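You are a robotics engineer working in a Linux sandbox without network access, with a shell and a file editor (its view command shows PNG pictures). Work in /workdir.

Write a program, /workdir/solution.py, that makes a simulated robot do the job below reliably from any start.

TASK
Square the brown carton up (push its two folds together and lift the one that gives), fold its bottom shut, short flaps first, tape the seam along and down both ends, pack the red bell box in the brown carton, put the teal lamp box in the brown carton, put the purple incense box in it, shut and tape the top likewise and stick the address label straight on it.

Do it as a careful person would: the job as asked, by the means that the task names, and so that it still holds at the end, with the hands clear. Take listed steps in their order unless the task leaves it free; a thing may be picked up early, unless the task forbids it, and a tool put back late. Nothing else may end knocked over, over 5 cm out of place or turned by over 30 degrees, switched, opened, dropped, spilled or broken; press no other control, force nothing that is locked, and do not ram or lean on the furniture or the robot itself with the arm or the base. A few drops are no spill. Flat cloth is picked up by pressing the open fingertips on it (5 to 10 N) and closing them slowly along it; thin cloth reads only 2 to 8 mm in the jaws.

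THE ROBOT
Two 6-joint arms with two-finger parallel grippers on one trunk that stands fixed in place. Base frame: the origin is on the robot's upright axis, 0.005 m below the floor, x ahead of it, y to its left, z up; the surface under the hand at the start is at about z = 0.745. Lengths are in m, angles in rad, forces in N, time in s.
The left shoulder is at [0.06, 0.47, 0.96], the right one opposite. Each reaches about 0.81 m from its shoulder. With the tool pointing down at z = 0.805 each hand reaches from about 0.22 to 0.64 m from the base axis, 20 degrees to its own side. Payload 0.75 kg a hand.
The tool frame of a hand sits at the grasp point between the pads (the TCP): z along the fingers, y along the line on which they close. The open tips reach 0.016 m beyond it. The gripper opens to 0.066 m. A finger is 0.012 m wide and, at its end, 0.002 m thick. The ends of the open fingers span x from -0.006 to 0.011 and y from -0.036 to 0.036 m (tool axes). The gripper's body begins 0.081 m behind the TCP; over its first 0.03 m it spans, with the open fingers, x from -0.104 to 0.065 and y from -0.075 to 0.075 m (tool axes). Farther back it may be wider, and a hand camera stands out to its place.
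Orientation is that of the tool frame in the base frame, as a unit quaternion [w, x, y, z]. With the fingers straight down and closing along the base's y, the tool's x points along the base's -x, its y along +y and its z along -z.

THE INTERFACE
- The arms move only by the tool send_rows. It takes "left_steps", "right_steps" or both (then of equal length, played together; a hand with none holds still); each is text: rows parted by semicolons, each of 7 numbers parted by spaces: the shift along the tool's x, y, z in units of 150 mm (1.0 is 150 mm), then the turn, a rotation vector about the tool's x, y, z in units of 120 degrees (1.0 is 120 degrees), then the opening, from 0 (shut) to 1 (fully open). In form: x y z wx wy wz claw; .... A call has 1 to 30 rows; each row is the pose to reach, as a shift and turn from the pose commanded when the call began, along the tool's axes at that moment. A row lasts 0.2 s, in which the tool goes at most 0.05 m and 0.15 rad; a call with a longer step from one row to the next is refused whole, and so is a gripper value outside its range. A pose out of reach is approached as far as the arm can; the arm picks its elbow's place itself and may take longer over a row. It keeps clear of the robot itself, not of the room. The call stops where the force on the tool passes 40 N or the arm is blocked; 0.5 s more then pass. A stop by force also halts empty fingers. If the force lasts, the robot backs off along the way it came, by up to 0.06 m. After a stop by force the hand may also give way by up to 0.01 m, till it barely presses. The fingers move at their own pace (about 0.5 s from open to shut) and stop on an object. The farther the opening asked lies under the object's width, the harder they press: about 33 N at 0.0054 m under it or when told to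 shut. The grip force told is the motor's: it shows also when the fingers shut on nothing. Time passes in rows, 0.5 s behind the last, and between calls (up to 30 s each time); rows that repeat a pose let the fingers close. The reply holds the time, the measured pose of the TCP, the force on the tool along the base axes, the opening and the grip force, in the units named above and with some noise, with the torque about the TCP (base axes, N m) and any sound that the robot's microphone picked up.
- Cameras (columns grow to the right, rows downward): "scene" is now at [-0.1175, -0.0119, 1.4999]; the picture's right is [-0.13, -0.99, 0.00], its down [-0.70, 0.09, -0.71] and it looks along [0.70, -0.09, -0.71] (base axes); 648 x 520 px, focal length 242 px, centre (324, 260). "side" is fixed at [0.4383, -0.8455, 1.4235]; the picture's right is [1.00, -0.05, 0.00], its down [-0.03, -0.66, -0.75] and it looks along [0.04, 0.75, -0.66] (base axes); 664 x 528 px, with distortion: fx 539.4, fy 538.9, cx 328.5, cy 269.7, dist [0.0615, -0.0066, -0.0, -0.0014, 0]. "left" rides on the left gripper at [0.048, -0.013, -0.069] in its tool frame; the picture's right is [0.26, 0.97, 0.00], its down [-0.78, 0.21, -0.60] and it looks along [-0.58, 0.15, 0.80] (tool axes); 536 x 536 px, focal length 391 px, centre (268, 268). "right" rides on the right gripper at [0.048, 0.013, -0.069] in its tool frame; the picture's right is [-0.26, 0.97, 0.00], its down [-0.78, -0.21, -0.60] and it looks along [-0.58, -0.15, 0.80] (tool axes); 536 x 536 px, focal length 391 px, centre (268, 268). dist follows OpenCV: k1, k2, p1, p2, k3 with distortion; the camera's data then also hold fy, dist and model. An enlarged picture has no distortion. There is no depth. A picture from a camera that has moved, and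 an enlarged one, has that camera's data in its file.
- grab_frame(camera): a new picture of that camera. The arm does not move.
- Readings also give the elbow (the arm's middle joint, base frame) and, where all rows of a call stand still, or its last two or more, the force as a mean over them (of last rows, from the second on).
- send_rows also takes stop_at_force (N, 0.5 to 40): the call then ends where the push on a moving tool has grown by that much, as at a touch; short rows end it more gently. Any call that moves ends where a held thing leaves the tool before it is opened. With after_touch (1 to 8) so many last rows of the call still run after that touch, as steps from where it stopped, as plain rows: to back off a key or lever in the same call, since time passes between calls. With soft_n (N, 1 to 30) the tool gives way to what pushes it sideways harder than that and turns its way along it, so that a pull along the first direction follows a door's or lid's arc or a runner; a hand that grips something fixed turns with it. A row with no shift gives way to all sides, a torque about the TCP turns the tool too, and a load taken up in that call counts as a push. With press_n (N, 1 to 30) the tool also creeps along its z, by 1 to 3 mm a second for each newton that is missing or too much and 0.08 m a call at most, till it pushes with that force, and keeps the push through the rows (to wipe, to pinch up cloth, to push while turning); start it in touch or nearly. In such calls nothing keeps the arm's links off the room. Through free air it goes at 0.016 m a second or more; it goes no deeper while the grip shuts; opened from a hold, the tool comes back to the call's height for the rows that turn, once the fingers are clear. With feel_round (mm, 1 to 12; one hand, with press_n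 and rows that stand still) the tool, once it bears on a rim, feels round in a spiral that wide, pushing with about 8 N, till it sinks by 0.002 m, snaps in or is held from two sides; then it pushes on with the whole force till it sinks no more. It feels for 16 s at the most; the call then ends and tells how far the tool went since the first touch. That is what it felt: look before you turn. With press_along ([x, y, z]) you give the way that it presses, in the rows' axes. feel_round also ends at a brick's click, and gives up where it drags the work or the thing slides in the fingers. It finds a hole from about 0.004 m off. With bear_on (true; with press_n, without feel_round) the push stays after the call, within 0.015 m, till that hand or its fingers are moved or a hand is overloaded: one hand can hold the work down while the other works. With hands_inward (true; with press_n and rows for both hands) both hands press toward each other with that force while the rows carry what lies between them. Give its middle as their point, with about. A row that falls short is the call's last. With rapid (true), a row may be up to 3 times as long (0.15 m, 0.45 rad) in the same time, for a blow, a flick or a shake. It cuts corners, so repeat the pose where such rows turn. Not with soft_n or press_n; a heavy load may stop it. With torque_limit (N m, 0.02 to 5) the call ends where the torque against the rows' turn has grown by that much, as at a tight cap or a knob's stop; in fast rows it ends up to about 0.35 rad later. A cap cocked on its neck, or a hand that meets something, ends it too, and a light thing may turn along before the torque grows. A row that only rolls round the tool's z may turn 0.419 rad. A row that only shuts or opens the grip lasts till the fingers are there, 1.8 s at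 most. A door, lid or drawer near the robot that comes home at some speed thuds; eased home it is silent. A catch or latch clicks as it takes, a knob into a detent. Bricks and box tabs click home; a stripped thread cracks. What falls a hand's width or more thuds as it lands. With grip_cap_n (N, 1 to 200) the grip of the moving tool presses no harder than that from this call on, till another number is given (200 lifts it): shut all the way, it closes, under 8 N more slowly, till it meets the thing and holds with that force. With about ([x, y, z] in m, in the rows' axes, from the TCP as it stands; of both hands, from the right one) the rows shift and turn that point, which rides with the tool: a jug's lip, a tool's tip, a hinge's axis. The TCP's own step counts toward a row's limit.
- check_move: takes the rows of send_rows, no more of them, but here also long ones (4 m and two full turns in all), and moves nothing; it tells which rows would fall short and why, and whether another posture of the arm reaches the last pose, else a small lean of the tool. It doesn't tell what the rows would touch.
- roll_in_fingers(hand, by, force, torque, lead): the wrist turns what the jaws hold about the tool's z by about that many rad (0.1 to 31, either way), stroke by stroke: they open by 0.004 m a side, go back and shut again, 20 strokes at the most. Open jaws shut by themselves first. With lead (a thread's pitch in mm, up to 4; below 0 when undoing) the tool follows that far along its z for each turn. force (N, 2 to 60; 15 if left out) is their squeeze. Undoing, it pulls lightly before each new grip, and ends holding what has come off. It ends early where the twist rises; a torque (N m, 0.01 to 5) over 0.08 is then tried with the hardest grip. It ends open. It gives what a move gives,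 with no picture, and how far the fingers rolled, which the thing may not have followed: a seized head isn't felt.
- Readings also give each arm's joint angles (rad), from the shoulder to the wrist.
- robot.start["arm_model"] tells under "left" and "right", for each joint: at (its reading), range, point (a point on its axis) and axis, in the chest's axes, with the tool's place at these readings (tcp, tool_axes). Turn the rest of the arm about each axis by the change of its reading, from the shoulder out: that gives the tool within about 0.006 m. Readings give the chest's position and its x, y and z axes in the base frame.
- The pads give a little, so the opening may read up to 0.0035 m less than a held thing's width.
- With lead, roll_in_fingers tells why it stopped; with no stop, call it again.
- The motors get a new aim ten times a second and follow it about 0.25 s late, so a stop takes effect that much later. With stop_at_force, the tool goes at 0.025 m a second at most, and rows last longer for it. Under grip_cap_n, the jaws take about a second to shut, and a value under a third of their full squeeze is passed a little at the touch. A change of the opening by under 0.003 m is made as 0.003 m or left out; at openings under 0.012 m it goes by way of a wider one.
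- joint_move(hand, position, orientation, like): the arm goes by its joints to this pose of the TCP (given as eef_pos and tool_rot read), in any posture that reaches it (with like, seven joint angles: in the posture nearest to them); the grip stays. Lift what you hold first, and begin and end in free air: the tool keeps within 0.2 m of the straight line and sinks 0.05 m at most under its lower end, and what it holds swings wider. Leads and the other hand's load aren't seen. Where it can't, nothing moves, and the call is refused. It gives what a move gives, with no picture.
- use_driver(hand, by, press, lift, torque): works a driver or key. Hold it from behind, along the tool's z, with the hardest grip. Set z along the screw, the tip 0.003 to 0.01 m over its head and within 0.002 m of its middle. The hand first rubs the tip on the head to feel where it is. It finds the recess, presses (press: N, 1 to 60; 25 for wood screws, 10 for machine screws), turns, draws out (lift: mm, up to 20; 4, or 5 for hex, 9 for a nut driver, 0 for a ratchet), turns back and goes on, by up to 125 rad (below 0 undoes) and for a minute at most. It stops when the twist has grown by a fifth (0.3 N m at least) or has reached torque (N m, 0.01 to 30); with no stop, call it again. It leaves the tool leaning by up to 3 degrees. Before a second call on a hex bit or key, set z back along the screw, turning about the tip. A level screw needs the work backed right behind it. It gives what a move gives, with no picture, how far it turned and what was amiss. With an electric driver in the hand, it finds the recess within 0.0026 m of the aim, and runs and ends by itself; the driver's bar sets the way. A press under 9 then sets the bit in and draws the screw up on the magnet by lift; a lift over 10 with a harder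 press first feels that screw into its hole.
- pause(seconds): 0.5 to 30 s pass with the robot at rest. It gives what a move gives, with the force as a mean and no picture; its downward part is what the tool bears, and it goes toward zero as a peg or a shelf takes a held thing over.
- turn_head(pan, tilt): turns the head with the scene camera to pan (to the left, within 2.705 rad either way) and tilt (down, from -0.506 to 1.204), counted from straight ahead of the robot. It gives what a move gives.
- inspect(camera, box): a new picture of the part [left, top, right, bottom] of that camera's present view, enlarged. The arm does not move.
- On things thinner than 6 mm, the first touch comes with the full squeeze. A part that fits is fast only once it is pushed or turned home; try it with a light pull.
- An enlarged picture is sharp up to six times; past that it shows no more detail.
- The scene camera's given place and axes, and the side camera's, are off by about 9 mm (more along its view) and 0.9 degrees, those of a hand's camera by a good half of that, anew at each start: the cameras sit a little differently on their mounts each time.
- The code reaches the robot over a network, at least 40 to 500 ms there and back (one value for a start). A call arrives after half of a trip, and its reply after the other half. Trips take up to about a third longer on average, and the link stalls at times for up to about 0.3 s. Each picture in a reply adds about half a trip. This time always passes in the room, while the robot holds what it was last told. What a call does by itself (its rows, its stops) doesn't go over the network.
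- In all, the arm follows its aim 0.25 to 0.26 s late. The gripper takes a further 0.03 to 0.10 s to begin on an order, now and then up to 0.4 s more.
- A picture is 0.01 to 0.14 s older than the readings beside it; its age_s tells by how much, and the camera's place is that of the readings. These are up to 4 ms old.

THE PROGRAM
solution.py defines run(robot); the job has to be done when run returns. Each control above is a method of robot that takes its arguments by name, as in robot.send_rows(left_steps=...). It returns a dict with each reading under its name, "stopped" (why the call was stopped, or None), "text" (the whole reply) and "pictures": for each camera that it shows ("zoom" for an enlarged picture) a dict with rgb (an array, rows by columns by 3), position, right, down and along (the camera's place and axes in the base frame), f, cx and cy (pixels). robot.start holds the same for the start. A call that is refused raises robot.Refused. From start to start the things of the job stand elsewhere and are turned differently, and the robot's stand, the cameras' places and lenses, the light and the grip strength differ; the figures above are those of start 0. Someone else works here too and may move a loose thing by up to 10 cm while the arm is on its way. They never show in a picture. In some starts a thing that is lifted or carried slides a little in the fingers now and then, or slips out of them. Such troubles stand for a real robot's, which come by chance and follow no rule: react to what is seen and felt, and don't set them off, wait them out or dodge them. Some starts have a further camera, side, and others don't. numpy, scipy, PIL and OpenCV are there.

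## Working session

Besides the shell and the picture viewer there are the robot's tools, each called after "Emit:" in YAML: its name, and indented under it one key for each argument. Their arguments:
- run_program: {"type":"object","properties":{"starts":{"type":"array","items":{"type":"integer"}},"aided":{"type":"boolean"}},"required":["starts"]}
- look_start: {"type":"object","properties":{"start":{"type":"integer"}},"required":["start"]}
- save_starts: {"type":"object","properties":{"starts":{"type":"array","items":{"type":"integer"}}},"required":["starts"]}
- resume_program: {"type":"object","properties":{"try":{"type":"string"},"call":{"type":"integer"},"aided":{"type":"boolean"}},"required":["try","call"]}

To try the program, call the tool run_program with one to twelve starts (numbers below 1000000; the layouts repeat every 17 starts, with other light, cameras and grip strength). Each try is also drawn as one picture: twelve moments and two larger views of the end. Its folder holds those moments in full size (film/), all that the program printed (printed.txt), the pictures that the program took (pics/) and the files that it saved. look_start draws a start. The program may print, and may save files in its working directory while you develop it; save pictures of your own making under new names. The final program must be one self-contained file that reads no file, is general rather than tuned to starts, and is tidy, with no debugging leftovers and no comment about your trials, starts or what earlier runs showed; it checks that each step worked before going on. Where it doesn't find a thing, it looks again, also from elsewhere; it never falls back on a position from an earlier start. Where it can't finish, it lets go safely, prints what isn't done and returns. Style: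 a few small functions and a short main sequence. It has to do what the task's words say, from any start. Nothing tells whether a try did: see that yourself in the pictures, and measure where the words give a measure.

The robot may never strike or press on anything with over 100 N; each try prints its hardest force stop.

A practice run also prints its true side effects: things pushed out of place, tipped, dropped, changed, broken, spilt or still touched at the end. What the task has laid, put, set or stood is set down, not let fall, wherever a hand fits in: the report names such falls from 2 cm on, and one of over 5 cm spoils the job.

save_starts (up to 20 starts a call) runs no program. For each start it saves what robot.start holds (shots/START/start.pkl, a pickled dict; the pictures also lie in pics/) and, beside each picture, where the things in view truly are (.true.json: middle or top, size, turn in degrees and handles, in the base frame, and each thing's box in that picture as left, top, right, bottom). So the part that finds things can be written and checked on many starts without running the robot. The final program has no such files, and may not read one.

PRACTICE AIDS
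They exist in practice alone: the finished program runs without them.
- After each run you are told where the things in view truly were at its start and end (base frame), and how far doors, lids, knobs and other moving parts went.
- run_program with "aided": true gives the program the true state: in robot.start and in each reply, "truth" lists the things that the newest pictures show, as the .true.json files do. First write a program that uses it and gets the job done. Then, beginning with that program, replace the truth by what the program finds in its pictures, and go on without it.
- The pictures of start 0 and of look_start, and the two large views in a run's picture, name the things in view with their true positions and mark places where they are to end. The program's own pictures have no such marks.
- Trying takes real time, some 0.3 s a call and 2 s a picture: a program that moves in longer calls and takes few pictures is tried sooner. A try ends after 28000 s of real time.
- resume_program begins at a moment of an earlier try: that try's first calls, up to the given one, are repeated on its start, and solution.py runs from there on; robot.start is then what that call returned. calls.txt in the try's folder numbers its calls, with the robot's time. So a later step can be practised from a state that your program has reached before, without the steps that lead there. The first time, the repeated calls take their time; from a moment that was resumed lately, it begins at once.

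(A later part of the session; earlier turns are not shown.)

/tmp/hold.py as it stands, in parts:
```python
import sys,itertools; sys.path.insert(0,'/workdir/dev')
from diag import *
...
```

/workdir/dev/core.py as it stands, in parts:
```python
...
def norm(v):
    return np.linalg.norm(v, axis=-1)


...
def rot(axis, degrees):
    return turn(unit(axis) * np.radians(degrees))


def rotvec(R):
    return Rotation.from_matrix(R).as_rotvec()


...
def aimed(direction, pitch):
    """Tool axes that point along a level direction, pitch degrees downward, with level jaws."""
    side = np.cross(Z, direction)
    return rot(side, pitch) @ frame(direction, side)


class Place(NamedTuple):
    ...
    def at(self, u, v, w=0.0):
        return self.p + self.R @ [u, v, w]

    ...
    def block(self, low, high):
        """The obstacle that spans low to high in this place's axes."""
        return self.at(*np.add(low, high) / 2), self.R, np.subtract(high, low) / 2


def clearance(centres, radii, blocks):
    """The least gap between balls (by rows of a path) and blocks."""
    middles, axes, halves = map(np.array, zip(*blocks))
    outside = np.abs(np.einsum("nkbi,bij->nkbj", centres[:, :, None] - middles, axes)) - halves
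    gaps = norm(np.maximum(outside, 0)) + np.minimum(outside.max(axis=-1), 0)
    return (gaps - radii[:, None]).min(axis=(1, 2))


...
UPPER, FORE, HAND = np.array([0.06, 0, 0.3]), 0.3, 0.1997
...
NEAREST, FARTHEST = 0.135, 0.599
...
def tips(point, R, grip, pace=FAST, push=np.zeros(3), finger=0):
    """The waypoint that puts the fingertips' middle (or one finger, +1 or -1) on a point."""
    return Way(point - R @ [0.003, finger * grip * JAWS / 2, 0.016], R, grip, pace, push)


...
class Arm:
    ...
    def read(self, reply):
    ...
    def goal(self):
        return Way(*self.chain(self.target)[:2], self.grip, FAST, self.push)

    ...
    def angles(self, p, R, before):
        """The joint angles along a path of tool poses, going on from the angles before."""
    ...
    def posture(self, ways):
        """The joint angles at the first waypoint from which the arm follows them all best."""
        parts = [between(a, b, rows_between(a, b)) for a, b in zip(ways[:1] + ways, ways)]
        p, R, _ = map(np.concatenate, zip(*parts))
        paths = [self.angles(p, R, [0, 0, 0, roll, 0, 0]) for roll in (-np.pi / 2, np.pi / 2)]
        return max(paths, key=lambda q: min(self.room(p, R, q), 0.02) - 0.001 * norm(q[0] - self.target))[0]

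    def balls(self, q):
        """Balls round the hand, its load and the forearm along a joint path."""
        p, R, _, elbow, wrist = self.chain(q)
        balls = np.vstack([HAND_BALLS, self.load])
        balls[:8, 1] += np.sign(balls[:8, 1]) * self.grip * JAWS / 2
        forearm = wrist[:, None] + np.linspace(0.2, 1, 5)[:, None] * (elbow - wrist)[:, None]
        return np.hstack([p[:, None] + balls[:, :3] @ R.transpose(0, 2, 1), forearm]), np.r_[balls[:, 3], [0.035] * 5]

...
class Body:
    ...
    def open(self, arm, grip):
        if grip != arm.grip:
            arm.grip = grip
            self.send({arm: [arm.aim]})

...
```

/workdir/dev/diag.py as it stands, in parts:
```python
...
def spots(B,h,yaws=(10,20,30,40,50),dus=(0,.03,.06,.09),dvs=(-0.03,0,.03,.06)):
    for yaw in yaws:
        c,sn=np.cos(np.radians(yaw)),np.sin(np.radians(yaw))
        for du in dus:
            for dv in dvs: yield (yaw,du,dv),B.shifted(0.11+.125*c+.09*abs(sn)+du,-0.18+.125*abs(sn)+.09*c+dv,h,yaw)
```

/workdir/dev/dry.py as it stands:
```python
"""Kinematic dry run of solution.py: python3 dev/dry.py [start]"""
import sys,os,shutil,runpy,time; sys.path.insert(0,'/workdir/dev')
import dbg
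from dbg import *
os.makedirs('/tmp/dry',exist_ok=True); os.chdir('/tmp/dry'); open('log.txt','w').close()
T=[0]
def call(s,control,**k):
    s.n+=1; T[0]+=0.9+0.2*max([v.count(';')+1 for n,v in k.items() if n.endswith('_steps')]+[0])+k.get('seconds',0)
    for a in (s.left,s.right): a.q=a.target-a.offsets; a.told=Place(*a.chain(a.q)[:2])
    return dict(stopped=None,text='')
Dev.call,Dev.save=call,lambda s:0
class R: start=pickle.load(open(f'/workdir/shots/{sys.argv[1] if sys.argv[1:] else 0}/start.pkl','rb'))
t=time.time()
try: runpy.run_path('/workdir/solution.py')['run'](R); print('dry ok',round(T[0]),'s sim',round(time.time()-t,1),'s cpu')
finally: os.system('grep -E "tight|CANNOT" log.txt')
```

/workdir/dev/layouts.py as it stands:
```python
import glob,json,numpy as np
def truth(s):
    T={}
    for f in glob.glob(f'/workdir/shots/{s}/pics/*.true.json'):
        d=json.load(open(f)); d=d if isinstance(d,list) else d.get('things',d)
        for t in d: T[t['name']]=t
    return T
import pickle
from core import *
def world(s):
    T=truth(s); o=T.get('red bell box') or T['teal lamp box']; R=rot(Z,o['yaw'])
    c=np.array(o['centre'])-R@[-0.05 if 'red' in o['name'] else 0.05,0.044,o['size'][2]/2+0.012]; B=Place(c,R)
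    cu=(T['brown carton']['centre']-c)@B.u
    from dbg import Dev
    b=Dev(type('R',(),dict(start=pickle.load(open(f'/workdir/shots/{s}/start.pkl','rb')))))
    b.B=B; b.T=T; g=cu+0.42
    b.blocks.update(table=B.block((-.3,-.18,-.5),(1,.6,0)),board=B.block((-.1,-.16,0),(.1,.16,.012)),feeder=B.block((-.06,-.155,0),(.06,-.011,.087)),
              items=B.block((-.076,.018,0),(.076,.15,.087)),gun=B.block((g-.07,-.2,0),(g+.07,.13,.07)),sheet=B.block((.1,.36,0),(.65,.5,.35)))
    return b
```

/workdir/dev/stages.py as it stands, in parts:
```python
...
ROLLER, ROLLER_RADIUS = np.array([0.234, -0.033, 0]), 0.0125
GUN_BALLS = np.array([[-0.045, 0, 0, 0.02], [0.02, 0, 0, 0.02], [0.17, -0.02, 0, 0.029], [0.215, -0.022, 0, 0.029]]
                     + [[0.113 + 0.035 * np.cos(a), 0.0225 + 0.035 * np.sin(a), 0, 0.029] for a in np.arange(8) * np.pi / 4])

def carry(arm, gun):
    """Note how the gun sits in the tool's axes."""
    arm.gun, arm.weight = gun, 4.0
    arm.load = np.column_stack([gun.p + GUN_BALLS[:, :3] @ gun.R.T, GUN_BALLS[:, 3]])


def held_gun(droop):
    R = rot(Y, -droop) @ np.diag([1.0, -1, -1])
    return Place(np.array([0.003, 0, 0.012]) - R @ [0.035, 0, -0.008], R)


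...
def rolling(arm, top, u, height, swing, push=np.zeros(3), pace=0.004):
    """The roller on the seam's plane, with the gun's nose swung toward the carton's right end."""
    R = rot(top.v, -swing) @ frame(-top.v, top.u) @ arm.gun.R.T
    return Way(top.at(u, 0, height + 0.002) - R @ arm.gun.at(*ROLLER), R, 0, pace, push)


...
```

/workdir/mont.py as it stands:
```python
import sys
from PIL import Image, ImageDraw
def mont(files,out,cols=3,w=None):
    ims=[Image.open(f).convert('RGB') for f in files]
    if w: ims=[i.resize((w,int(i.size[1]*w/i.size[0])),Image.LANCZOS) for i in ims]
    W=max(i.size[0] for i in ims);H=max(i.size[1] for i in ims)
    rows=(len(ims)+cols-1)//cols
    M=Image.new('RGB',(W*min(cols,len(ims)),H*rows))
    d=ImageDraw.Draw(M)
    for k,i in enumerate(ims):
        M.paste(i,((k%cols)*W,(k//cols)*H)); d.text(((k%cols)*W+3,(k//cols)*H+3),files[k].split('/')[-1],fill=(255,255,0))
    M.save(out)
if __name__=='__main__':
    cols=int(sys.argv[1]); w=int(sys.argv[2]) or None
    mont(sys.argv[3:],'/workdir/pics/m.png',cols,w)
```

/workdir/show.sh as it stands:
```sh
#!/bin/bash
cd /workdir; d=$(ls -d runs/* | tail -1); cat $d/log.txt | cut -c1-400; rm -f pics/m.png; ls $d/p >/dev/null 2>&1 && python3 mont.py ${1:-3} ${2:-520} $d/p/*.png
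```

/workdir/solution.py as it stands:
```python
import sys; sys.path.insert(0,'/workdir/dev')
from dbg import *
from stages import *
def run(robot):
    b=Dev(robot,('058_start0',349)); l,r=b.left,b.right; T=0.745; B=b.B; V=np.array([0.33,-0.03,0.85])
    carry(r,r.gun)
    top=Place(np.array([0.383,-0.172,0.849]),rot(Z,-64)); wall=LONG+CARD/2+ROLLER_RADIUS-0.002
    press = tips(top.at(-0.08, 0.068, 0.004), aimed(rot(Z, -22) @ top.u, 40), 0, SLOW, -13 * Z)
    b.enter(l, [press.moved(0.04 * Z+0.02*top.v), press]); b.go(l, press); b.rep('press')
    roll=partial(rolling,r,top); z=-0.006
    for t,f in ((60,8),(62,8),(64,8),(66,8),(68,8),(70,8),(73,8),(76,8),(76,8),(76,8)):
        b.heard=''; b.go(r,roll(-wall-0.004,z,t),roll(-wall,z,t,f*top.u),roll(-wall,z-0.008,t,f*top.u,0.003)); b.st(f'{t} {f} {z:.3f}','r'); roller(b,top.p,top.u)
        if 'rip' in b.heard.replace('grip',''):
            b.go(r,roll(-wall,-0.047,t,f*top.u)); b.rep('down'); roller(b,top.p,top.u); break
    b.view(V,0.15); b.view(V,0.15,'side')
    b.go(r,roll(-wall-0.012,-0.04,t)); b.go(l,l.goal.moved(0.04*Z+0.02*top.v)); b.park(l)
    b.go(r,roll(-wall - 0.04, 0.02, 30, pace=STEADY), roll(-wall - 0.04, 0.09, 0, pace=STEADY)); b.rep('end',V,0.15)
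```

```bash
cd /workdir; ./show.sh 3 520
```

```text
[353] press | l [ 0.412 -0.059  0.868] e[3 1 3] a0.7 F[ 0  5 25] w0.0 r0.51 | r [0.249 0.092 0.995] e[  5 -10  25] a6.9 F[ -2 -15   0] w21.8 r0.45
      carton [0.46, -0.132, 0.797] yaw-64.0 tilt90 bbf=90 btf=90 fbf=90 ftf=90 lbf=90 ltf=91 lw=88 rtf=90 
[354] 60 8 -0.006 | r [0.26  0.085 0.975] e[ 8 -3 10] a3.5 F[-2  1  2] w21.8 r0.45
      roller -0.1346 -0.0153 -0.0108 t 56.5 yaw -72.0 tilt 88 
[355] 62 8 -0.006 | r [0.258 0.089 0.969] e[ 8 -2  9] a3.2 F[-2 -5  0] w21.8 r0.45
      roller -0.1358 -0.017 -0.013 t 58.0 yaw -72.0 tilt 88 
[356] 64 8 -0.006 | r [0.258 0.094 0.964] e[10 -1  9] a3.1 F[-2  2  2] w21.8 r0.46
      roller -0.1346 -0.0189 -0.0108 t 60.6 yaw -72.0 tilt 88 
[357] 66 8 -0.006 | r [0.256 0.097 0.957] e[ 9 -2  8] a3.3 F[-1 -6  2] w21.8 r0.46
      roller -0.1356 -0.018 -0.0147 t 61.8 yaw -72.0 tilt 88 
[358] 68 8 -0.006 | r [0.251 0.099 0.95 ] e[ 7 -3  8] a2.9 F[-2 -8  2] w21.8 r0.46
      roller -0.1358 -0.02 -0.0151 t 63.8 yaw -71.0 tilt 88 
[359] 70 8 -0.006 | r [0.25  0.103 0.946] e[ 7 -2 10] a2.9 F[-1 -5  1] w21.8 r0.46
      roller -0.1345 -0.0192 -0.012 t 66.1 yaw -71.0 tilt 89 
[360] 73 8 -0.006 | r [0.249 0.11  0.935] e[8 0 8] a2.8 F[ -2 -11   2] w21.8 r0.47
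      roller -0.1348 -0.0181 -0.0139 t 69.2 yaw -72.0 tilt 89 
   tight 360 right end [0.239 0.114 0.917] reach 0.468-0.473 q [ 1.53  0.79  1.55  1.04 -1.16 -2.  ] [ 1.54  0.81  1.57  1.05 -1.15 -1.95] jerk 0.03 {'platform': 2}
[361] 76 8 -0.006 | r [0.248 0.113 0.928] e[ 9 -1 10] a3.4 F[-2 -9  1] w21.8 r0.47
      roller -0.1355 -0.017 -0.0149 t 71.1 yaw -71.0 tilt 89 
   tight 361 right end [0.239 0.114 0.917] reach 0.470-0.473 q [ 1.53  0.79  1.55  1.04 -1.16 -2.  ] [ 1.54  0.81  1.57  1.05 -1.15 -1.97] jerk 0.02 {'platform': 2}
[362] 76 8 -0.006 | r [0.249 0.114 0.928] e[10  1 10] a3.0 F[-1 -6  2] w21.8 r0.48
      roller -0.1354 -0.0166 -0.0138 t 71.7 yaw -72.0 tilt 89 
   tight 362 right end [0.239 0.114 0.917] reach 0.470-0.473 q [ 1.53  0.79  1.55  1.04 -1.16 -2.  ] [ 1.54  0.81  1.57  1.05 -1.15 -1.97] jerk 0.02 {'platform': 2}
[363] 76 8 -0.006 | r [0.248 0.113 0.928] e[ 9 -1 10] a3.2 F[-1 -9  2] w21.8 r0.47
      roller -0.134 -0.0183 -0.0138 t 71.7 yaw -72.0 tilt 89 
   tight 365 right end [0.234 0.125 0.891] reach 0.472-0.484 q [ 1.54  0.82  1.49  1.04 -1.18 -1.97] [ 1.55  0.9   1.55  1.04 -1.16 -1.97] jerk 0.01 {'platform': -23, 'feeder': 0}
   tight 369 right end [ 0.317 -0.047  1.141] reach 0.376-0.479 q [ 1.34  0.08  1.52  1.01 -1.2  -1.92] [ 1.54  0.86  2.    1.03 -1.09 -0.86] jerk 0.05 {'platform': -13, 'feeder': 6}
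[370] send_rows: None ['heard: snap']
[370] end | l [0.463 0.389 1.158] e[-3  1  1] a0.1 F[10 -2  8] w0.0 r0.46 | r [ 0.314 -0.047  1.149] e[-4  0  8] a0.9 F[ 1 14 -6] w21.8 r0.38
      carton [0.46, -0.132, 0.797] yaw-64.0 tilt90 bbf=90 btf=90 fbf=90 ftf=90 lbf=90 ltf=91 lw=88 rtf=90 
```

```bash
cd /workdir; cut -c1-150 runs/050_start0/log.txt | head -20; echo; cat runs/049_start0/solution.py | tail -12; cut -c1-150 runs/049_start0/log.txt | grep -E "roller|heard" | head -50; echo;  cut -c1-150 runs/048_start0/log.txt | grep -E "roller|heard" | tail -22; grep heard runs/058_start0/log.txt
```

```text
      roller -0.1437 -0.0039 -0.0027 t 76.0 yaw -44.0 tilt 90 
[186] send_rows: None ['heard: rip']
      roller -0.1374 -0.0035 -0.0144 t 74.2 yaw -45.0 tilt 90 
      roller -0.1377 -0.0046 -0.0178 t 73.6 yaw -45.0 tilt 90 
[188] send_rows: None ['heard: rip']
      roller -0.1366 -0.0064 -0.0214 t 74.2 yaw -45.0 tilt 90 
      roller -0.137 -0.0053 -0.0298 t 73.6 yaw -45.0 tilt 90 
      roller -0.1377 -0.0064 -0.0377 t 73.6 yaw -46.0 tilt 90 
[191] send_rows: None ['heard: rip']
      roller -0.136 -0.0074 -0.0416 t 74.2 yaw -46.0 tilt 90 
      roller -0.137 -0.0074 -0.0498 t 73.6 yaw -46.0 tilt 90 
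      roller -0.137 -0.0074 -0.0568 t 73.6 yaw -46.0 tilt 90 
      roller -0.137 -0.0074 -0.0618 t 73.6 yaw -46.0 tilt 90 
[194] down | l [ 0.398 -0.053  0.951] e[ 0 -1  3] a0.6 F[ 3 -2 21] w0.0 r0.48 | r [0.163 0.07  0.959] e[ 4 -2  4] a2.6 F[-3  3  2] w21.8 r0.38
      carton [0.33, -0.214, 0.881] yaw-45.0 tilt90 bbf=90 fbf=90 lbf=90 ltf=1 lw=88 rbf=96 rw=88 
      roller -0.137 -0.0074 -0.0618 t 73.6 yaw -46.0 tilt 90 
[196] send_rows: None ['heard: snap']
[197] cut | l [ 0.398 -0.053  0.951] e[ 0 -1  3] a0.6 F[ 3 -3 21] w0.0 r0.48 | r [ 0.569 -0.338  1.198] e[0 0 0] a0.4 F[-13   0  -6] w21.8 r0.42
      carton [0.33, -0.214, 0.881] yaw-45.0 tilt90 bbf=90 fbf=90 lbf=90 ltf=1 lw=88 rbf=96 rw=88 
      roller 0.2177 0.0 0.0612 t -1.8 yaw 152.0 tilt 89 

    x=unit([93,0,-16]); G=(np.array([-.029,-.003,.010]),np.column_stack([x,-Y,np.cross(x,-Y)])); V=C
    E=C+0.1233*u; F=C-0.1233*u; rr=0.0125
    W=lambda p,t,push=0:gunway(G,p,u,t,push)
    def rep(tag,cam='scene'):
        b.rep(tag); roller(b,C,u); b.view(V,0.2,cam)
    def step(w):
        b.go(r,w,step=0.005); roller(b,C,u)
    step(W(F-0.018*u-0.008*Z,58))
    for z in np.arange(-0.008,-0.061,-0.008): step(W(F-(rr-0.008)*u+z*Z,58,7*u))
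    rep('down')
    b.go(r,W(F-0.04*u-0.06*Z,45),W(F-0.1*u-0.04*Z,20),W(F-0.1*u+0.05*Z,0),W(E+0.1*u+0.06*Z,0),step=0.015); rep('cut')
    b.save()
      roller -0.1454 -0.0032 -0.0101 t 56.0 yaw -44.0 tilt 90 
      roller -0.1378 -0.0032 -0.021 t 52.0 yaw -45.0 tilt 90 
      roller -0.137 -0.0039 -0.027 t 52.0 yaw -46.0 tilt 90 
      roller -0.1363 -0.0032 -0.034 t 52.0 yaw -46.0 tilt 90 
      roller -0.1358 -0.0049 -0.0424 t 52.2 yaw -46.0 tilt 90 
      roller -0.1365 -0.0042 -0.0514 t 52.2 yaw -46.0 tilt 90 
      roller -0.1372 -0.006 -0.0605 t 51.5 yaw -46.0 tilt 90 
      roller -0.1362 -0.0042 -0.0675 t 51.8 yaw -46.0 tilt 90 
      roller -0.1362 -0.0042 -0.0675 t 51.8 yaw -46.0 tilt 90 
[194] send_rows: None ['heard: snap']
      roller 0.2153 -0.0011 0.0645 t -2.2 yaw 137.0 tilt 90 

      roller -0.0573 -0.0039 0.0122 t -9.9 yaw 137.0 tilt 90 
[177] send_rows: None ['heard: rip']
      roller -0.0684 -0.0057 0.0117 t -9.5 yaw 138.0 tilt 89 
      roller -0.0806 -0.0046 0.0122 t -9.9 yaw 138.0 tilt 89 
[179] send_rows: None ['heard: rip']
      roller -0.0886 -0.0046 0.0121 t -9.1 yaw 138.0 tilt 90 
[180] send_rows: None ['heard: rip']
      roller -0.1023 -0.0021 0.0117 t -9.5 yaw 137.0 tilt 90 
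      roller -0.1146 -0.0032 0.0122 t -9.9 yaw 138.0 tilt 90 
      roller -0.1287 -0.0053 0.0082 t -9.9 yaw 142.0 tilt 89 
      roller -0.1287 -0.0053 0.0082 t -9.9 yaw 142.0 tilt 89 
      roller -0.148 -0.0021 0.0064 t 55.9 yaw -44.0 tilt 90 
      roller -0.1368 -0.0028 -0.0023 t 55.3 yaw -45.0 tilt 90 
      roller -0.1376 -0.0021 -0.015 t 54.8 yaw -45.0 tilt 90 
      roller -0.1371 -0.0039 -0.0244 t 54.9 yaw -45.0 tilt 90 
      roller -0.1367 -0.0039 -0.0355 t 54.6 yaw -45.0 tilt 90 
      roller -0.1369 -0.0028 -0.046 t 54.8 yaw -45.0 tilt 90 
      roller -0.1376 -0.0021 -0.056 t 54.8 yaw -45.0 tilt 90 
      roller -0.1374 -0.0032 -0.0665 t 54.6 yaw -45.0 tilt 90 
      roller -0.1374 -0.0032 -0.0665 t 54.6 yaw -45.0 tilt 90 
[194] send_rows: None ['heard: snap']
      roller -0.2309 -0.0025 0.0555 t -2.2 yaw 122.0 tilt 90 
[343] send_rows: None ['heard: rip, rip, rip']
[344] send_rows: None ['heard: rip, rip, rip, rip']
[345] send_rows: None ['heard: rip, rip']
[348] send_rows: None ['heard: rip, rip, rip, rip, rip']
[356] send_rows: None ['heard: snap']
```

View /workdir/pics/m.png

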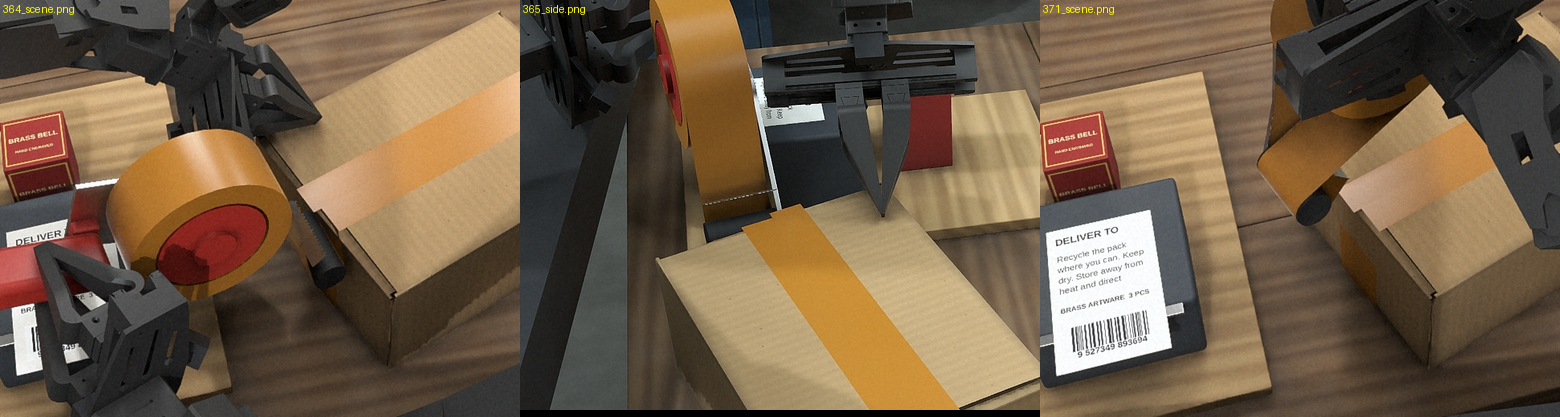

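```bash
cd /workdir; grep -A3 -E "gun" runs/058_start0/log.txt | cut -c1-220; grep -E "gun" runs/059_start0/log.txt | cut -c1-220; python3 - <<'E'
import sys; sys.path.insert(0,'dev')
from dbg import *
from stages import *
for run in ('058_start0','060_start0'):
  S=pickle.load(open(f'runs/{run}/states.pkl','rb'))
  for n in sorted(S):
    if n<336 or (run[:3]=='058' and n>349) or (run[:3]=='060' and n<350): continue
    s=S[n]; t=s['truth'].get('red tape gun'); a=s['right']; p,R=a.pose
    if t['n']!=n: continue
    h=np.array(t['handles'][0]); c=np.array(t['centre'])
    print(n,(R.T@(h-p)*1000).round(),(R.T@(c-h)*1000).round(),'err',np.degrees(rotvec(a.goal.R.T@R)).round(1),((p-a.goal.p)@R*1000).round(),a.q.round(2),(a.q+a.offsets-a.target).round(3))
E
```

```text
      gun h[ 0.375 -0.592  0.997] c-h[ 85.  32. -27.] yaw9.0 tilt17 foot0.896 | tool: h[-25.   3.  -4.] c-h[ 89. -19.  28.]
      gun h[ 0.488 -0.396  1.19 ] c-h[ 12. -13. -94.] yaw35.0 tilt93 foot0.941 | tool: h[-31.  -3.  13.] c-h[ 93. -17. -14.]
Place(p=array([-0.0329,  0.    ,  0.0102]), R=array([[ 0.9848,  0.    , -0.1736],
       [ 0.    , -1.    ,  0.    ],
       [-0.1736,  0.    , -0.9848]]))
--
      gun h[ 0.32  -0.047  1.182] c-h[  6. -12. -94.] yaw122.0 tilt90 foot0.932 | tool: h[-31.  -4.  12.] c-h[ 92. -14. -17.]
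      gun h[ 0.373 -0.588  0.786] c-h[90. 30.  0.] yaw8.0 tilt0 foot0.757 | tool: h[-23.   3. 104.] c-h[ 93. -17.   0.]
336 [-30.   4.   6.] [ 92. -18.   1.] err [0.4 0.3 1. ] [-2. -3. -2.] [-0.3   0.37  2.06 -0.05  0.69  2.68] [ 0.    -0.015  0.015  0.014 -0.002  0.007]
337 [-31.   1.   6.] [ 94. -17.   1.] err [0.4 0.6 1. ] [-2. -3. -2.] [-0.3   0.37  2.06 -0.05  0.68  2.68] [-0.    -0.015  0.017  0.016 -0.008  0.005]
338 [-25.   3.  -4.] [ 89. -19.  28.] err [0.5 0.6 0.5] [-6. -2. -3.] [-0.31  0.02  1.78 -0.05  1.32  2.67] [-0.011 -0.024  0.019  0.014  0.    -0.005]
339 [-28.  -3.  -3.] [ 88. -17.  30.] err [ 0.3 -0.7  0.4] [-6.  1. -2.] [-0.07 -0.23  2.31 -0.84 -0.93  0.7 ] [-0.001 -0.018  0.003  0.004  0.004  0.013]
340 [-31.  -3.  13.] [ 93. -17. -14.] err [-0.1 -0.9  0.1] [-8.  4. -2.] [-0.06 -0.23  2.32 -0.84 -0.93  0.69] [ 0.005 -0.022  0.005  0.006  0.002  0.006]
341 [-31.  -3.  13.] [ 93. -17. -14.] err [-0.1 -0.9  0.1] [-8.  4. -2.] [-0.06 -0.23  2.32 -0.84 -0.93  0.69] [ 0.005 -0.022  0.005  0.006  0.002  0.006]
342 [-32.  -2.  14.] [ 93. -16. -14.] err [ 9.8 -0.9 55.1] [-157. -288.   29.] [-0.18  0.71  2.3  -0.55 -1.57  1.2 ] [-0.97   0.743 -0.224 -0.855 -0.412  1.263]
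343 [-31.  -0.  13.] [ 91. -24. -13.] err [ 6.1 -1.5 32.1] [ -95. -203.   15.] [-0.04  0.23  2.49 -0.46 -1.35  0.9 ] [-0.832  0.256 -0.039 -0.763 -0.193  0.963]
344 [-31.  -1.  12.] [ 92. -19. -13.] err [0.5 0.4 0.5] [ -9. -54.  -2.] [ 0.56 -0.07  2.57  0.07 -1.12  0.09] [-0.227 -0.046  0.047 -0.237  0.04   0.153]
345 [-32.  -2.  12.] [ 93. -17. -13.] err [0.7 0.6 0.9] [ 1.  0. -2.] [ 0.8  -0.04  2.53  0.33 -1.15 -0.07] [ 0.014 -0.008  0.003  0.03   0.011 -0.002]
346 [-32.  -2.  12.] [ 94. -17. -13.] err [0.7 0.6 0.9] [ 1.  0. -2.] [ 0.8  -0.04  2.53  0.34 -1.15 -0.07] [ 0.014 -0.008  0.003  0.031  0.01  -0.002]
347 [-32.  -2.  12.] [ 94. -17. -13.] err [0.6 0.6 0.9] [ 1.  1. -2.] [ 0.8  -0.04  2.53  0.33 -1.15 -0.06] [ 0.012 -0.008  0.003  0.026  0.011  0.001]
348 [-33.  -2.  11.] [ 93. -17. -13.] err [12.4  1.  71.3] [-119. -233.   20.] [ 1.2   0.12  2.31  0.74 -1.23 -0.34] [-0.349 -0.563  0.689 -0.234 -0.053  1.471]
349 [-32.  -2.   8.] [ 92. -18. -12.] err [ 1.8 -0.2  7. ] [ -4. -28.   2.] [ 1.54  0.62  1.66  0.97 -1.19 -1.7 ] [-0.011 -0.063  0.036 -0.01  -0.009  0.106]
350 [-32.  -3.   9.] [ 93. -17. -13.] err [ 1.7 -0.2  6.7] [ -4. -28.   1.] [ 1.54  0.62  1.66  0.97 -1.19 -1.71] [-0.011 -0.063  0.038 -0.009 -0.008  0.102]
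351 [-32.  -3.   9.] [ 93. -17. -13.] err [ 1.7 -0.2  6.7] [ -4. -28.   1.] [ 1.54  0.62  1.66  0.97 -1.19 -1.71] [-0.01  -0.063  0.038 -0.009 -0.008  0.102]
352 [-32.  -3.   9.] [ 93. -17. -13.] err [ 1.7 -0.2  6.7] [ -4. -28.   1.] [ 1.54  0.62  1.66  0.97 -1.19 -1.71] [-0.01  -0.063  0.038 -0.009 -0.008  0.102]
353 [-32.  -3.  10.] [ 92. -16. -19.] err [1.7 0.1 6.7] [ -4. -27.   1.] [ 1.54  0.62  1.66  0.98 -1.19 -1.71] [-0.009 -0.062  0.035 -0.001 -0.01   0.097]
354 [-32.  -2.  12.] [ 90. -16. -24.] err [1.8 1.2 2.8] [  1. -11.   7.] [ 1.52  0.66  1.67  0.96 -1.22 -1.66] [-0.011 -0.006 -0.016  0.016 -0.015  0.025]
355 [-32.  -2.  12.] [ 91. -15. -24.] err [1.2 1.5 2.6] [  1. -11.   7.] [ 1.53  0.68  1.66  0.97 -1.21 -1.71] [-0.011 -0.01  -0.015  0.024 -0.004  0.016]
356 [-32.  -3.  13.] [ 91. -16. -26.] err [1.5 1.4 2.3] [  1. -10.   8.] [ 1.53  0.7   1.63  0.97 -1.21 -1.74] [-0.013 -0.003 -0.024  0.019 -0.009  0.013]
357 [-32.  -2.  13.] [ 91. -15. -25.] err [1.4 1.5 2.5] [  2. -10.   8.] [ 1.53  0.72  1.62  0.98 -1.21 -1.77] [-0.012 -0.003 -0.021  0.02  -0.01   0.018]
358 [-32.  -3.  13.] [ 91. -15. -25.] err [0.9 1.1 2.6] [  3. -10.   4.] [ 1.54  0.73  1.62  0.97 -1.2  -1.8 ] [-0.009 -0.012 -0.003  0.013 -0.007  0.028]
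359 [-32.  -3.  13.] [ 90. -15. -25.] err [1.1 1.2 2.5] [  2. -11.   6.] [ 1.54  0.75  1.6   0.98 -1.2  -1.84] [-0.009 -0.013 -0.01   0.016 -0.006  0.019]
360 [-31.  -3.  13.] [ 90. -15. -25.] err [1.  1.5 2.2] [ 2. -9.  7.] [ 1.55  0.78  1.56  0.99 -1.2  -1.9 ] [-0.01  -0.004 -0.023  0.022 -0.006  0.009]
361 [-32.  -4.  13.] [ 91. -14. -25.] err [1.4 1.2 2.8] [  3. -11.   8.] [ 1.55  0.81  1.55  0.98 -1.2  -1.93] [-0.013 -0.007 -0.016  0.009 -0.011  0.028]
362 [-32.  -3.  13.] [ 90. -14. -26.] err [0.9 1.5 2.5] [  2. -11.  10.] [ 1.55  0.81  1.54  0.99 -1.19 -1.95] [-0.015 -0.006 -0.026  0.019 -0.     0.01 ]
363 [-31.  -3.  13.] [ 90. -14. -25.] err [1.2 1.6 2.6] [  3. -11.   8.] [ 1.55  0.81  1.54  0.99 -1.19 -1.95] [-0.012 -0.007 -0.022  0.019 -0.008  0.015]
364 [-31.  -3.  13.] [ 90. -14. -25.] err [1.2 1.6 2.6] [  3. -11.   8.] [ 1.55  0.81  1.54  0.99 -1.19 -1.95] [-0.012 -0.007 -0.022  0.019 -0.008  0.015]
365 [-31.  -3.  13.] [ 90. -14. -25.] err [1.2 1.6 2.6] [  3. -11.   8.] [ 1.55  0.81  1.54  0.99 -1.19 -1.95] [-0.012 -0.007 -0.022  0.019 -0.008  0.015]
366 [-32.  -4.  13.] [ 91. -14. -26.] err [1.9 0.7 1.7] [ -5. -21.   7.] [ 1.57  0.88  1.47  0.99 -1.21 -1.96] [-0.007 -0.025 -0.019  0.007 -0.009 -0.008]
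367 [-31.  -4.  13.] [ 91. -13. -26.] err [1.9 0.7 1.6] [ -5. -21.   7.] [ 1.57  0.88  1.46  0.99 -1.21 -1.97] [-0.006 -0.023 -0.023  0.009 -0.009 -0.012]
368 [-31.  -4.  13.] [ 91. -13. -26.] err [1.9 0.7 1.6] [ -5. -21.   7.] [ 1.57  0.88  1.46  0.99 -1.21 -1.97] [-0.006 -0.023 -0.022  0.01  -0.01  -0.012]
369 [-31.  -4.  13.] [ 91. -13. -26.] err [1.9 0.7 1.6] [ -5. -21.   7.] [ 1.57  0.88  1.46  0.99 -1.21 -1.97] [-0.006 -0.023 -0.022  0.01  -0.01  -0.012]
370 [-33.  -3.  15.] [ 91. -14. -26.] err [ 0.  -0.9  0.2] [-8.  2. -2.] [ 1.37  0.08  1.99  0.97 -1.13 -0.86] [ 0.01  -0.008 -0.008  0.001 -0.01  -0.012]
371 [-33.  -4.  16.] [ 91. -14. -26.] err [ 0.  -0.9  0.2] [-8.  2. -2.] [ 1.37  0.08  1.99  0.97 -1.13 -0.86] [ 0.01  -0.008 -0.008  0.001 -0.01  -0.012]
```

```bash
cd /workdir; grep -E "^\[3[45]" runs/058_start0/log.txt | cut -c1-300; grep -E "tight 3[45]" runs/058_start0/log.txt | cut -c1-250; python3 - <<'E'
import sys,itertools; sys.path.insert(0,'/workdir/dev')
import stages, numpy as np
pts=[[x,0,0,.018] for x in (-.045,-.02,0,.02,.045)]
for z in (-.017,0,.017):
    pts+=[[.113+r*np.cos(a),.0225+r*np.sin(a),z,.013] for r,n in((.046,20),(.024,10),(0,1)) for a in np.arange(n)*2*np.pi/n]
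    pts+=[[x,y,z,.013] for x in np.arange(.13,.235,.015) for y in (-.033,-.015)]
stages.GUN_BALLS=np.array(pts)
exec(open('/tmp/hold.py').read().split('out=[]')[0].replace(',76)',',73)'))
W=[w for w in W if w[0] in (0,3,6,9,12,15)]
out=[]
for u,v,yaw,pitch,roll in itertools.product((-.09,-.07,-.05,-.03),(.05,.07),(0,-8,-16,-24),(30,38,46,54),(-60,-45,-30,30,45,60)):
    res=[]
    for s,h,b,top,(c,r) in W:
        d=rot(Z,yaw)@top.u; R=aimed(d,pitch)@rot(Z,roll); w=tips(top.at(u,v,.004),R,0); l=b.left
        q=l.angles(w.p[None],R[None],np.zeros(6)); cl,rl=l.balls(q)
        g=(norm(c[:,:,None]-cl[0])-r[:,None]-rl); far=FARTHEST-norm(w.p-HAND*R[:,2]-l.shoulder)
        blk=clearance(cl,rl,b.blocks.values()).min(); box=clearance(cl[:,4:],rl[4:],[top.block((-.124,-.088,-.1),(.124,.088,.002))]).min()
        res.append((g[...,:19].min(),g[...,19:].min()+.01,far+.01,blk,box+.01))
    m=np.min(res,0); out.append((m.min(),(u,v,yaw,pitch,roll),(1000*m).round()))
out.sort(key=lambda o:-o[0])
for o in out[:16]: print(o[1:])
E
```

```text
[341] plumb | l [ 0.342 -0.103  0.866] e[2 0 1] a1.0 F[ 0  0 17] w65.9 r0.45 | r [ 0.48  -0.397  1.157] e[-5  2  7] a0.9 F[13  0 -4] w21.8 r0.30
[343] send_rows: None ['heard: rip, rip, rip']
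[344] send_rows: None ['heard: rip, rip, rip, rip']
[345] send_rows: None ['heard: rip, rip']
[348] send_rows: None ['heard: rip, rip, rip, rip, rip']
[356] send_rows: None ['heard: snap']
[356] taped | l [0.467 0.387 1.156] e[ 1  0 -1] a0.2 F[11 -3  3] w65.9 r0.46 | r [ 0.313 -0.046  1.149] e[-4  1  8] a0.9 F[ 2 13 -7] w21.8 r0.38
((-0.05, 0.07, -8, 46, -60), array([ 8.,  8., 15., 47., 29.]))
((-0.09, 0.07, -16, 54, -45), array([ 7., 12., 11., 60., 39.]))
((-0.05, 0.07, -8, 46, -30), array([ 7.,  7., 14., 57., 30.]))
((-0.05, 0.07, -8, 46, -45), array([ 7.,  7., 15., 49., 29.]))
((-0.09, 0.07, -16, 46, -45), array([ 6., 13., 26., 46., 35.]))
((-0.07, 0.07, -16, 46, 45), array([ 5.,  7., 16., 47., 29.]))
((-0.07, 0.07, -8, 54, -60), array([ 8.,  4.,  9., 58., 36.]))
((-0.07, 0.07, -8, 46, -30), array([ 4., 17., 30., 49., 30.]))
((-0.09, 0.07, -16, 54, -60), array([ 4., 12., 11., 57., 40.]))
((-0.07, 0.07, -8, 54, 60), array([ 4.,  9., 11., 61., 36.]))
((-0.07, 0.07, -8, 54, -45), array([ 5.,  3.,  9., 62., 36.]))
((-0.05, 0.07, -8, 38, -30), array([ 3., 11., 32., 42., 21.]))
((-0.05, 0.07, -8, 46, 60), array([ 3.,  9., 17., 53., 29.]))
((-0.07, 0.07, -8, 54, -30), array([10.,  3.,  9., 64., 37.]))
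((-0.09, 0.07, -8, 54, -30), array([ 3., 24., 25., 57., 40.]))
((-0.05, 0.07, -8, 38, -60), array([ 2., 11., 32., 32., 21.]))
```

```bash
cd /workdir; python3 - <<'E'
import sys,itertools; sys.path.insert(0,'/workdir/dev')
import stages, numpy as np
pts=[[x,0,0,.018] for x in (-.045,0,.045)]
for z in (-.018,):
    pts+=[[.113+r*np.cos(a),.0225+r*np.sin(a),z,.014] for r,n in((.045,12),(.02,4)) for a in np.arange(n)*2*np.pi/n]
    pts+=[[x,y,z,.014] for x in np.arange(.13,.235,.02) for y in (-.033,-.015)]
stages.GUN_BALLS=np.array(pts)
from diag import *
from stages import *
holds=list(itertools.product((-.09,-.06),(.07,),(-10,-20,-30,-40),(25,35,45),(-40,0)))
for s in range(17):
    b=world(s); carry(b.right,held_gun(-10)); b.left.grip=b.right.grip=0; l=b.left
    o=f"{s} B{b.B.p.round(2)} az{np.degrees(np.arctan2(b.B.u[1],b.B.u[0])):.0f} "
    for h in (.187,.104):
      for yaw in (10,20,30,40):
        top=next(spots(b.B,h,(yaw,),(.02,),(0,)))[1]
        ws=[rolling(b.right,top,-0.135,z,72) for z in (0.005,-0.045)]
        q=b.right.angles(np.array([w.p for w in ws]),np.array([w.R for w in ws]),b.right.posture(ws)); c,r=b.right.balls(q)
        ws=[tips(top.at(u,v,.004),aimed(rot(Z,y)@top.u,pitch)@rot(Z,roll),0) for u,v,y,pitch,roll in holds]
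        q=np.array([l.angles(w.p[None],w.R[None],np.zeros(6))[0] for w in ws]); cl,rl=l.balls(q)
        g=norm(cl[:,:,None]-c.reshape(-1,3))-rl[:,None]-np.tile(r,2)
        far=np.array([FARTHEST-norm(w.p-HAND*w.R[:,2]-l.shoulder) for w in ws])
        m=np.minimum(np.minimum(g.min((1,2)),np.where(far>.003,1,far-.02)),clearance(cl,rl,b.blocks.values())+.005); i=m.argmax()
        o+=f"| {1000*m[i]:3.0f} {holds[i][0]*100:.0f},{holds[i][2]},{holds[i][3]},{holds[i][4]} "
      o+='|'
    print(o)
E
```

```text
0 B[0.39 0.13 0.74] az-82 |  34 -9,-40,25,-40 |  42 -6,-40,25,-40 |  42 -6,-40,25,-40 |  42 -6,-40,25,-40 ||  42 -6,-40,45,-40 |  42 -6,-40,45,-40 |  42 -6,-40,45,-40 |  42 -6,-40,45,-40 |
1 B[0.47 0.18 0.74] az-94 |  17 -9,-30,45,-40 |  19 -6,-30,45,0 |  42 -6,-40,25,-40 |  42 -6,-40,25,-40 ||  32 -9,-40,45,0 |  42 -6,-40,45,-40 |  42 -6,-40,45,-40 |  42 -6,-40,45,-40 |
2 B[0.47 0.15 0.74] az-81 |  16 -9,-30,25,-40 |  42 -6,-40,25,-40 |  42 -6,-40,25,-40 |  42 -6,-40,25,-40 ||  26 -9,-40,35,0 |  42 -6,-40,45,-40 |  42 -6,-40,45,-40 |  42 -6,-40,45,-40 |
3 B[0.48 0.18 0.75] az-94 |  11 -9,-30,45,0 |  18 -6,-20,45,-40 |  42 -6,-40,25,-40 |  42 -6,-40,25,-40 ||  29 -9,-40,45,0 |  38 -6,-40,45,-40 |  42 -6,-40,45,-40 |  42 -6,-40,45,-40 |
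4 B[0.44 0.16 0.74] az-87 |  18 -6,-20,45,-40 |  39 -6,-40,25,-40 |  42 -6,-40,25,-40 |  42 -6,-40,25,-40 ||  34 -6,-30,45,-40 |  42 -6,-40,45,-40 |  42 -6,-40,45,-40 |  42 -6,-40,45,-40 |
5 B[0.4  0.17 0.75] az-86 |  34 -6,-30,45,-40 |  42 -6,-40,25,-40 |  42 -6,-40,25,-40 |  42 -6,-40,25,-40 ||  42 -6,-40,45,-40 |  42 -6,-40,45,-40 |  42 -6,-40,45,-40 |  42 -6,-40,45,-40 |
6 B[0.51 0.13 0.74] az-97 |   3 -6,-10,45,-40 |   9 -9,-20,45,-40 |  34 -9,-40,25,-40 |  42 -6,-40,25,-40 ||   5 -6,-10,45,-40 |  18 -6,-20,45,-40 |  34 -6,-40,35,-40 |  42 -6,-40,45,-40 |
7 B[0.42 0.18 0.74] az-81 |  34 -9,-40,25,0 |  42 -6,-40,25,-40 |  42 -6,-40,25,-40 |  42 -6,-40,25,-40 ||  42 -6,-40,45,-40 |  42 -6,-40,45,-40 |  42 -6,-40,45,-40 |  42 -6,-40,45,-40 |
8 B[0.45 0.13 0.74] az-86 |  15 -9,-30,25,-40 |  41 -6,-40,25,-40 |  42 -6,-40,25,-40 |  42 -6,-40,25,-40 ||  27 -9,-40,35,-40 |  42 -6,-40,45,-40 |  42 -6,-40,45,-40 |  42 -6,-40,45,-40 |
9 B[0.55 0.15 0.74] az-102 |  -7 -9,-10,45,-40 |   1 -6,-10,45,-40 |  10 -9,-30,35,0 |  39 -6,-40,25,-40 ||  -3 -6,-10,45,-40 |   6 -6,-10,45,-40 |  18 -6,-20,45,-40 |  42 -6,-40,45,-40 |
10 B[0.44 0.13 0.74] az-88 |  13 -9,-30,35,-40 |  36 -6,-40,25,-40 |  42 -6,-40,25,-40 |  42 -6,-40,25,-40 ||  31 -6,-30,45,-40 |  42 -6,-40,45,-40 |  42 -6,-40,45,-40 |  42 -6,-40,45,-40 |
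11 B[0.5  0.12 0.75] az-104 |  -1 -6,-10,45,-40 |   7 -9,-20,45,-40 |  18 -9,-40,25,0 |  42 -6,-40,25,-40 ||   2 -6,-10,45,-40 |  17 -6,-20,45,-40 |  34 -6,-30,45,-40 |  42 -6,-40,45,-40 |
12 B[0.46 0.08 0.73] az-99 |  -2 -9,-10,35,-40 |  13 -9,-30,25,-40 |  42 -6,-40,25,-40 |  42 -6,-40,25,-40 ||  10 -9,-20,45,-40 |  18 -6,-20,45,-40 |  35 -6,-40,35,-40 |  42 -6,-40,45,-40 |
13 B[0.41 0.09 0.73] az-89 |  17 -9,-30,25,-40 |  42 -6,-40,25,-40 |  42 -6,-40,25,-40 |  42 -6,-40,25,-40 ||  28 -6,-30,35,-40 |  42 -6,-40,45,-40 |  42 -6,-40,45,-40 |  42 -6,-40,45,-40 |
14 B[0.53 0.13 0.74] az-102 |  -3 -9,-10,45,-40 |  -0 -6,-10,35,-40 |  17 -9,-30,25,-40 |  42 -6,-40,25,-40 ||   1 -9,-20,45,0 |  15 -6,-20,35,-40 |  27 -9,-40,35,-40 |  42 -6,-40,45,-40 |
15 B[0.48 0.1  0.73] az-88 |  -2 -9,-10,35,-40 |  34 -9,-40,25,-40 |  42 -6,-40,25,-40 |  42 -6,-40,25,-40 ||  10 -9,-20,45,-40 |  26 -9,-40,35,0 |  35 -6,-40,35,-40 |  42 -6,-40,45,-40 |
16 B[0.41 0.08 0.74] az-95 |  10 -9,-20,45,-40 |  34 -9,-40,25,-40 |  42 -6,-40,25,-40 |  42 -6,-40,25,-40 ||  18 -6,-20,45,-40 |  34 -6,-30,45,-40 |  42 -6,-40,45,-40 |  42 -6,-40,45,-40 |
```

```bash
cd /workdir; python3 - <<'E'
s=open('solution.py').read()
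s=s.replace("349","350").replace("top.at(-0.08, 0.068, 0.004), aimed(rot(Z, -22) @ top.u, 40)","top.at(-0.07, 0.068, 0.004), aimed(rot(Z, -35) @ top.u, 38) @ rot(Z, -30)")
open('solution.py','w').write(s)
s=open('dev/stages.py').read()
s=s.replace("[0.17, -0.02, 0, 0.029], [0.215, -0.022, 0, 0.029]]","[0.17, -0.015, 0, 0.034], [0.21, -0.02, 0, 0.034]]").replace("0.035 * np.cos(a), 0.0225 + 0.035 * np.sin(a), 0, 0.029] for a in np.arange(8) * np.pi / 4]","0.026 * np.cos(a), 0.0225 + 0.026 * np.sin(a), 0, 0.034] for a in np.arange(6) * np.pi / 3]")
open('dev/stages.py','w').write(s)
E
python3 dev/dry.py | tail -1
```

```text
dry ok 53 s sim 0.1 s cpu
```

Emit:
resume_program:
  try: "058_start0"
  call: 350
  aided: true

```text
start 0: the program ran to its end; ended at 971 s after 14 calls; force stops 0; side effects: order gun is still touched; picture: runs/061_start0/film.png
truly, at the start (base frame, m): brown carton middle [0.411, -0.132, 0.747], turned -82.0 degrees; red bell box middle [0.431, 0.189, 0.794], turned -82.0 degrees; brown carton inside top [0.367, -0.138, 0.833], turned -82.0 degrees; teal lamp box middle [0.445, 0.09, 0.787], turned -82.0 degrees; purple incense box middle [0.522, 0.151, 0.775], turned -82.0 degrees; address label middle [0.3, 0.12, 0.832], turned -82.0 degrees; label feeder middle [0.325, 0.124, 0.794], turned -82.0 degrees; order board middle [0.394, 0.133, 0.751], turned -82.0 degrees; brown carton back bottom flap middle [0.342, -0.313, 0.756], turned to 0.0 degrees (shut 90.0, open 0.0); brown carton front bottom flap middle [0.318, -0.145, 0.747], turned to 0.0 degrees (shut 90.0, open 0.0); brown carton back wall middle [0.435, -0.3, 0.756], turned to 178.0 degrees (shut 90.0, open 0.0); brown carton left bottom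 flap middle [0.317, -0.11, 0.753], turned to 0.0 degrees (shut 90.0, open 0.0); brown carton left wall middle [0.406, -0.097, 0.753], turned to 2.0 degrees (shut 90.0, open 0.0); brown carton right bottom flap middle [0.351, -0.348, 0.75], turned to -0.0 degrees (shut 90.0, open 0.0); brown carton right wall middle [0.44, -0.335, 0.75], turned to 2.0 degrees (shut 90.0, open 0.0); brown carton left top flap middle [0.495, -0.085, 0.753], turned to 0.0 degrees (shut 90.0, open 0.0)
truly, at the end (base frame, m): brown carton middle [0.46, -0.132, 0.797], turned -64.0 degrees; red bell box middle [0.437, 0.152, 0.794], turned -82.0 degrees; address label middle [0.3, 0.12, 0.832], turned -82.0 degrees; red tape gun middle [0.33, -0.057, 1.087], turned 66.0 degrees; brown carton left top flap middle [0.35, -0.101, 0.843], turned to 91.3 degrees (shut 90.0, open 0.0); brown carton front top flap middle [0.421, -0.15, 0.848], turned to 90.3 degrees (shut 90.0, open 0.0); brown carton back top flap middle [0.345, -0.194, 0.848], turned to 90.2 degrees (shut 90.0, open 0.0); brown carton left wall middle [0.33, -0.062, 0.797], turned to 87.8 degrees (shut 90.0, open 0.0); brown carton right top flap middle [0.415, -0.244, 0.844], turned to 90.0 degrees (shut 90.0, open 0.0); brown carton back wall middle [0.306, -0.213, 0.797], turned to 92.2 degrees (shut 90.0, open 0.0); label feeder middle [0.325, 0.124, 0.794], turned -82.0 degrees; brown carton right wall middle [0.435, -0.282, 0.797], turned to 87.8 degrees (shut 90.0, open 0.0); order board middle [0.394, 0.133, 0.751], turned -82.0 degrees
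truly, parts that move: brown carton back bottom flap turns from 90 (shut) to 0 (open) degrees: 0 at the start, 0 to 0 on the way, 0 at the end; brown carton front bottom flap turns from 90 (shut) to 0 (open) degrees: 0 at the start, 0 to 0 on the way, 0 at the end; brown carton back wall turns from 90 (shut) to 0 (open) degrees: 178 at the start, 92.2 to 178 on the way, 92.2 at the end; brown carton left bottom flap turns from 90 (shut) to 0 (open) degrees: 0 at the start, 0 to 0 on the way, 0 at the end; brown carton left wall turns from 90 (shut) to 0 (open) degrees: 2 at the start, 2 to 87.8 on the way, 87.8 at the end; brown carton right bottom flap turns from 90 (shut) to 0 (open) degrees: -0 at the start, -0 to -0 on the way, -0 at the end; brown carton right wall turns from 90 (shut) to 0 (open) degrees: 2 at the start, 2 to 87.8 on the way, 87.8 at the end; brown carton left top flap turns from 90 (shut) to 0 (open) degrees: 0 at the start, 0 to 91.3 on the way, 91.3 at the end
```

```bash
cd /workdir; ./show.sh 3 520 | grep -v tight
```

```text
[354] press | l [ 0.421 -0.066  0.868] e[5 2 3] a1.2 F[11 -5 24] w0.0 r0.54 | r [0.244 0.106 0.98 ] e[ 0  4 10] a1.9 F[  0 -15   0] w21.8 r0.46
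      carton [0.46, -0.132, 0.797] yaw-64.0 tilt90 btf=90 ftf=90 ltf=91 lw=88 rtf=90 rw=88 
[355] send_rows: None ['heard: rip']
[355] 60 8 -0.006 | r [0.26  0.086 0.976] e[ 8 -2 11] a3.2 F[-2  5  1] w21.8 r0.45
      roller -0.1367 0.0109 -0.0113 t 56.0 yaw -62.0 tilt 91 
[356] down | l [ 0.421 -0.066  0.868] e[5 2 3] a1.2 F[12 -3 24] w0.0 r0.54 | r [0.261 0.086 0.942] e[ 9 -2  9] a3.6 F[ -2 -10   3] w21.8 r0.45
      carton [0.46, -0.132, 0.797] yaw-64.0 tilt90 btf=90 ftf=90 ltf=91 lw=88 rtf=90 rw=88 
      roller -0.1368 0.01 -0.0473 t 55.3 yaw -63.0 tilt 91 
[363] send_rows: None ['heard: snap']
[363] end | l [0.463 0.388 1.158] e[-3  0  1] a0.4 F[ 9 -2  5] w0.0 r0.46 | r [ 0.314 -0.045  1.148] e[-3  2  7] a1.0 F[ 2 15 -7] w21.8 r0.38
      carton [0.46, -0.132, 0.797] yaw-64.0 tilt90 btf=90 ftf=90 ltf=91 lw=88 rtf=90 rw=88 
```

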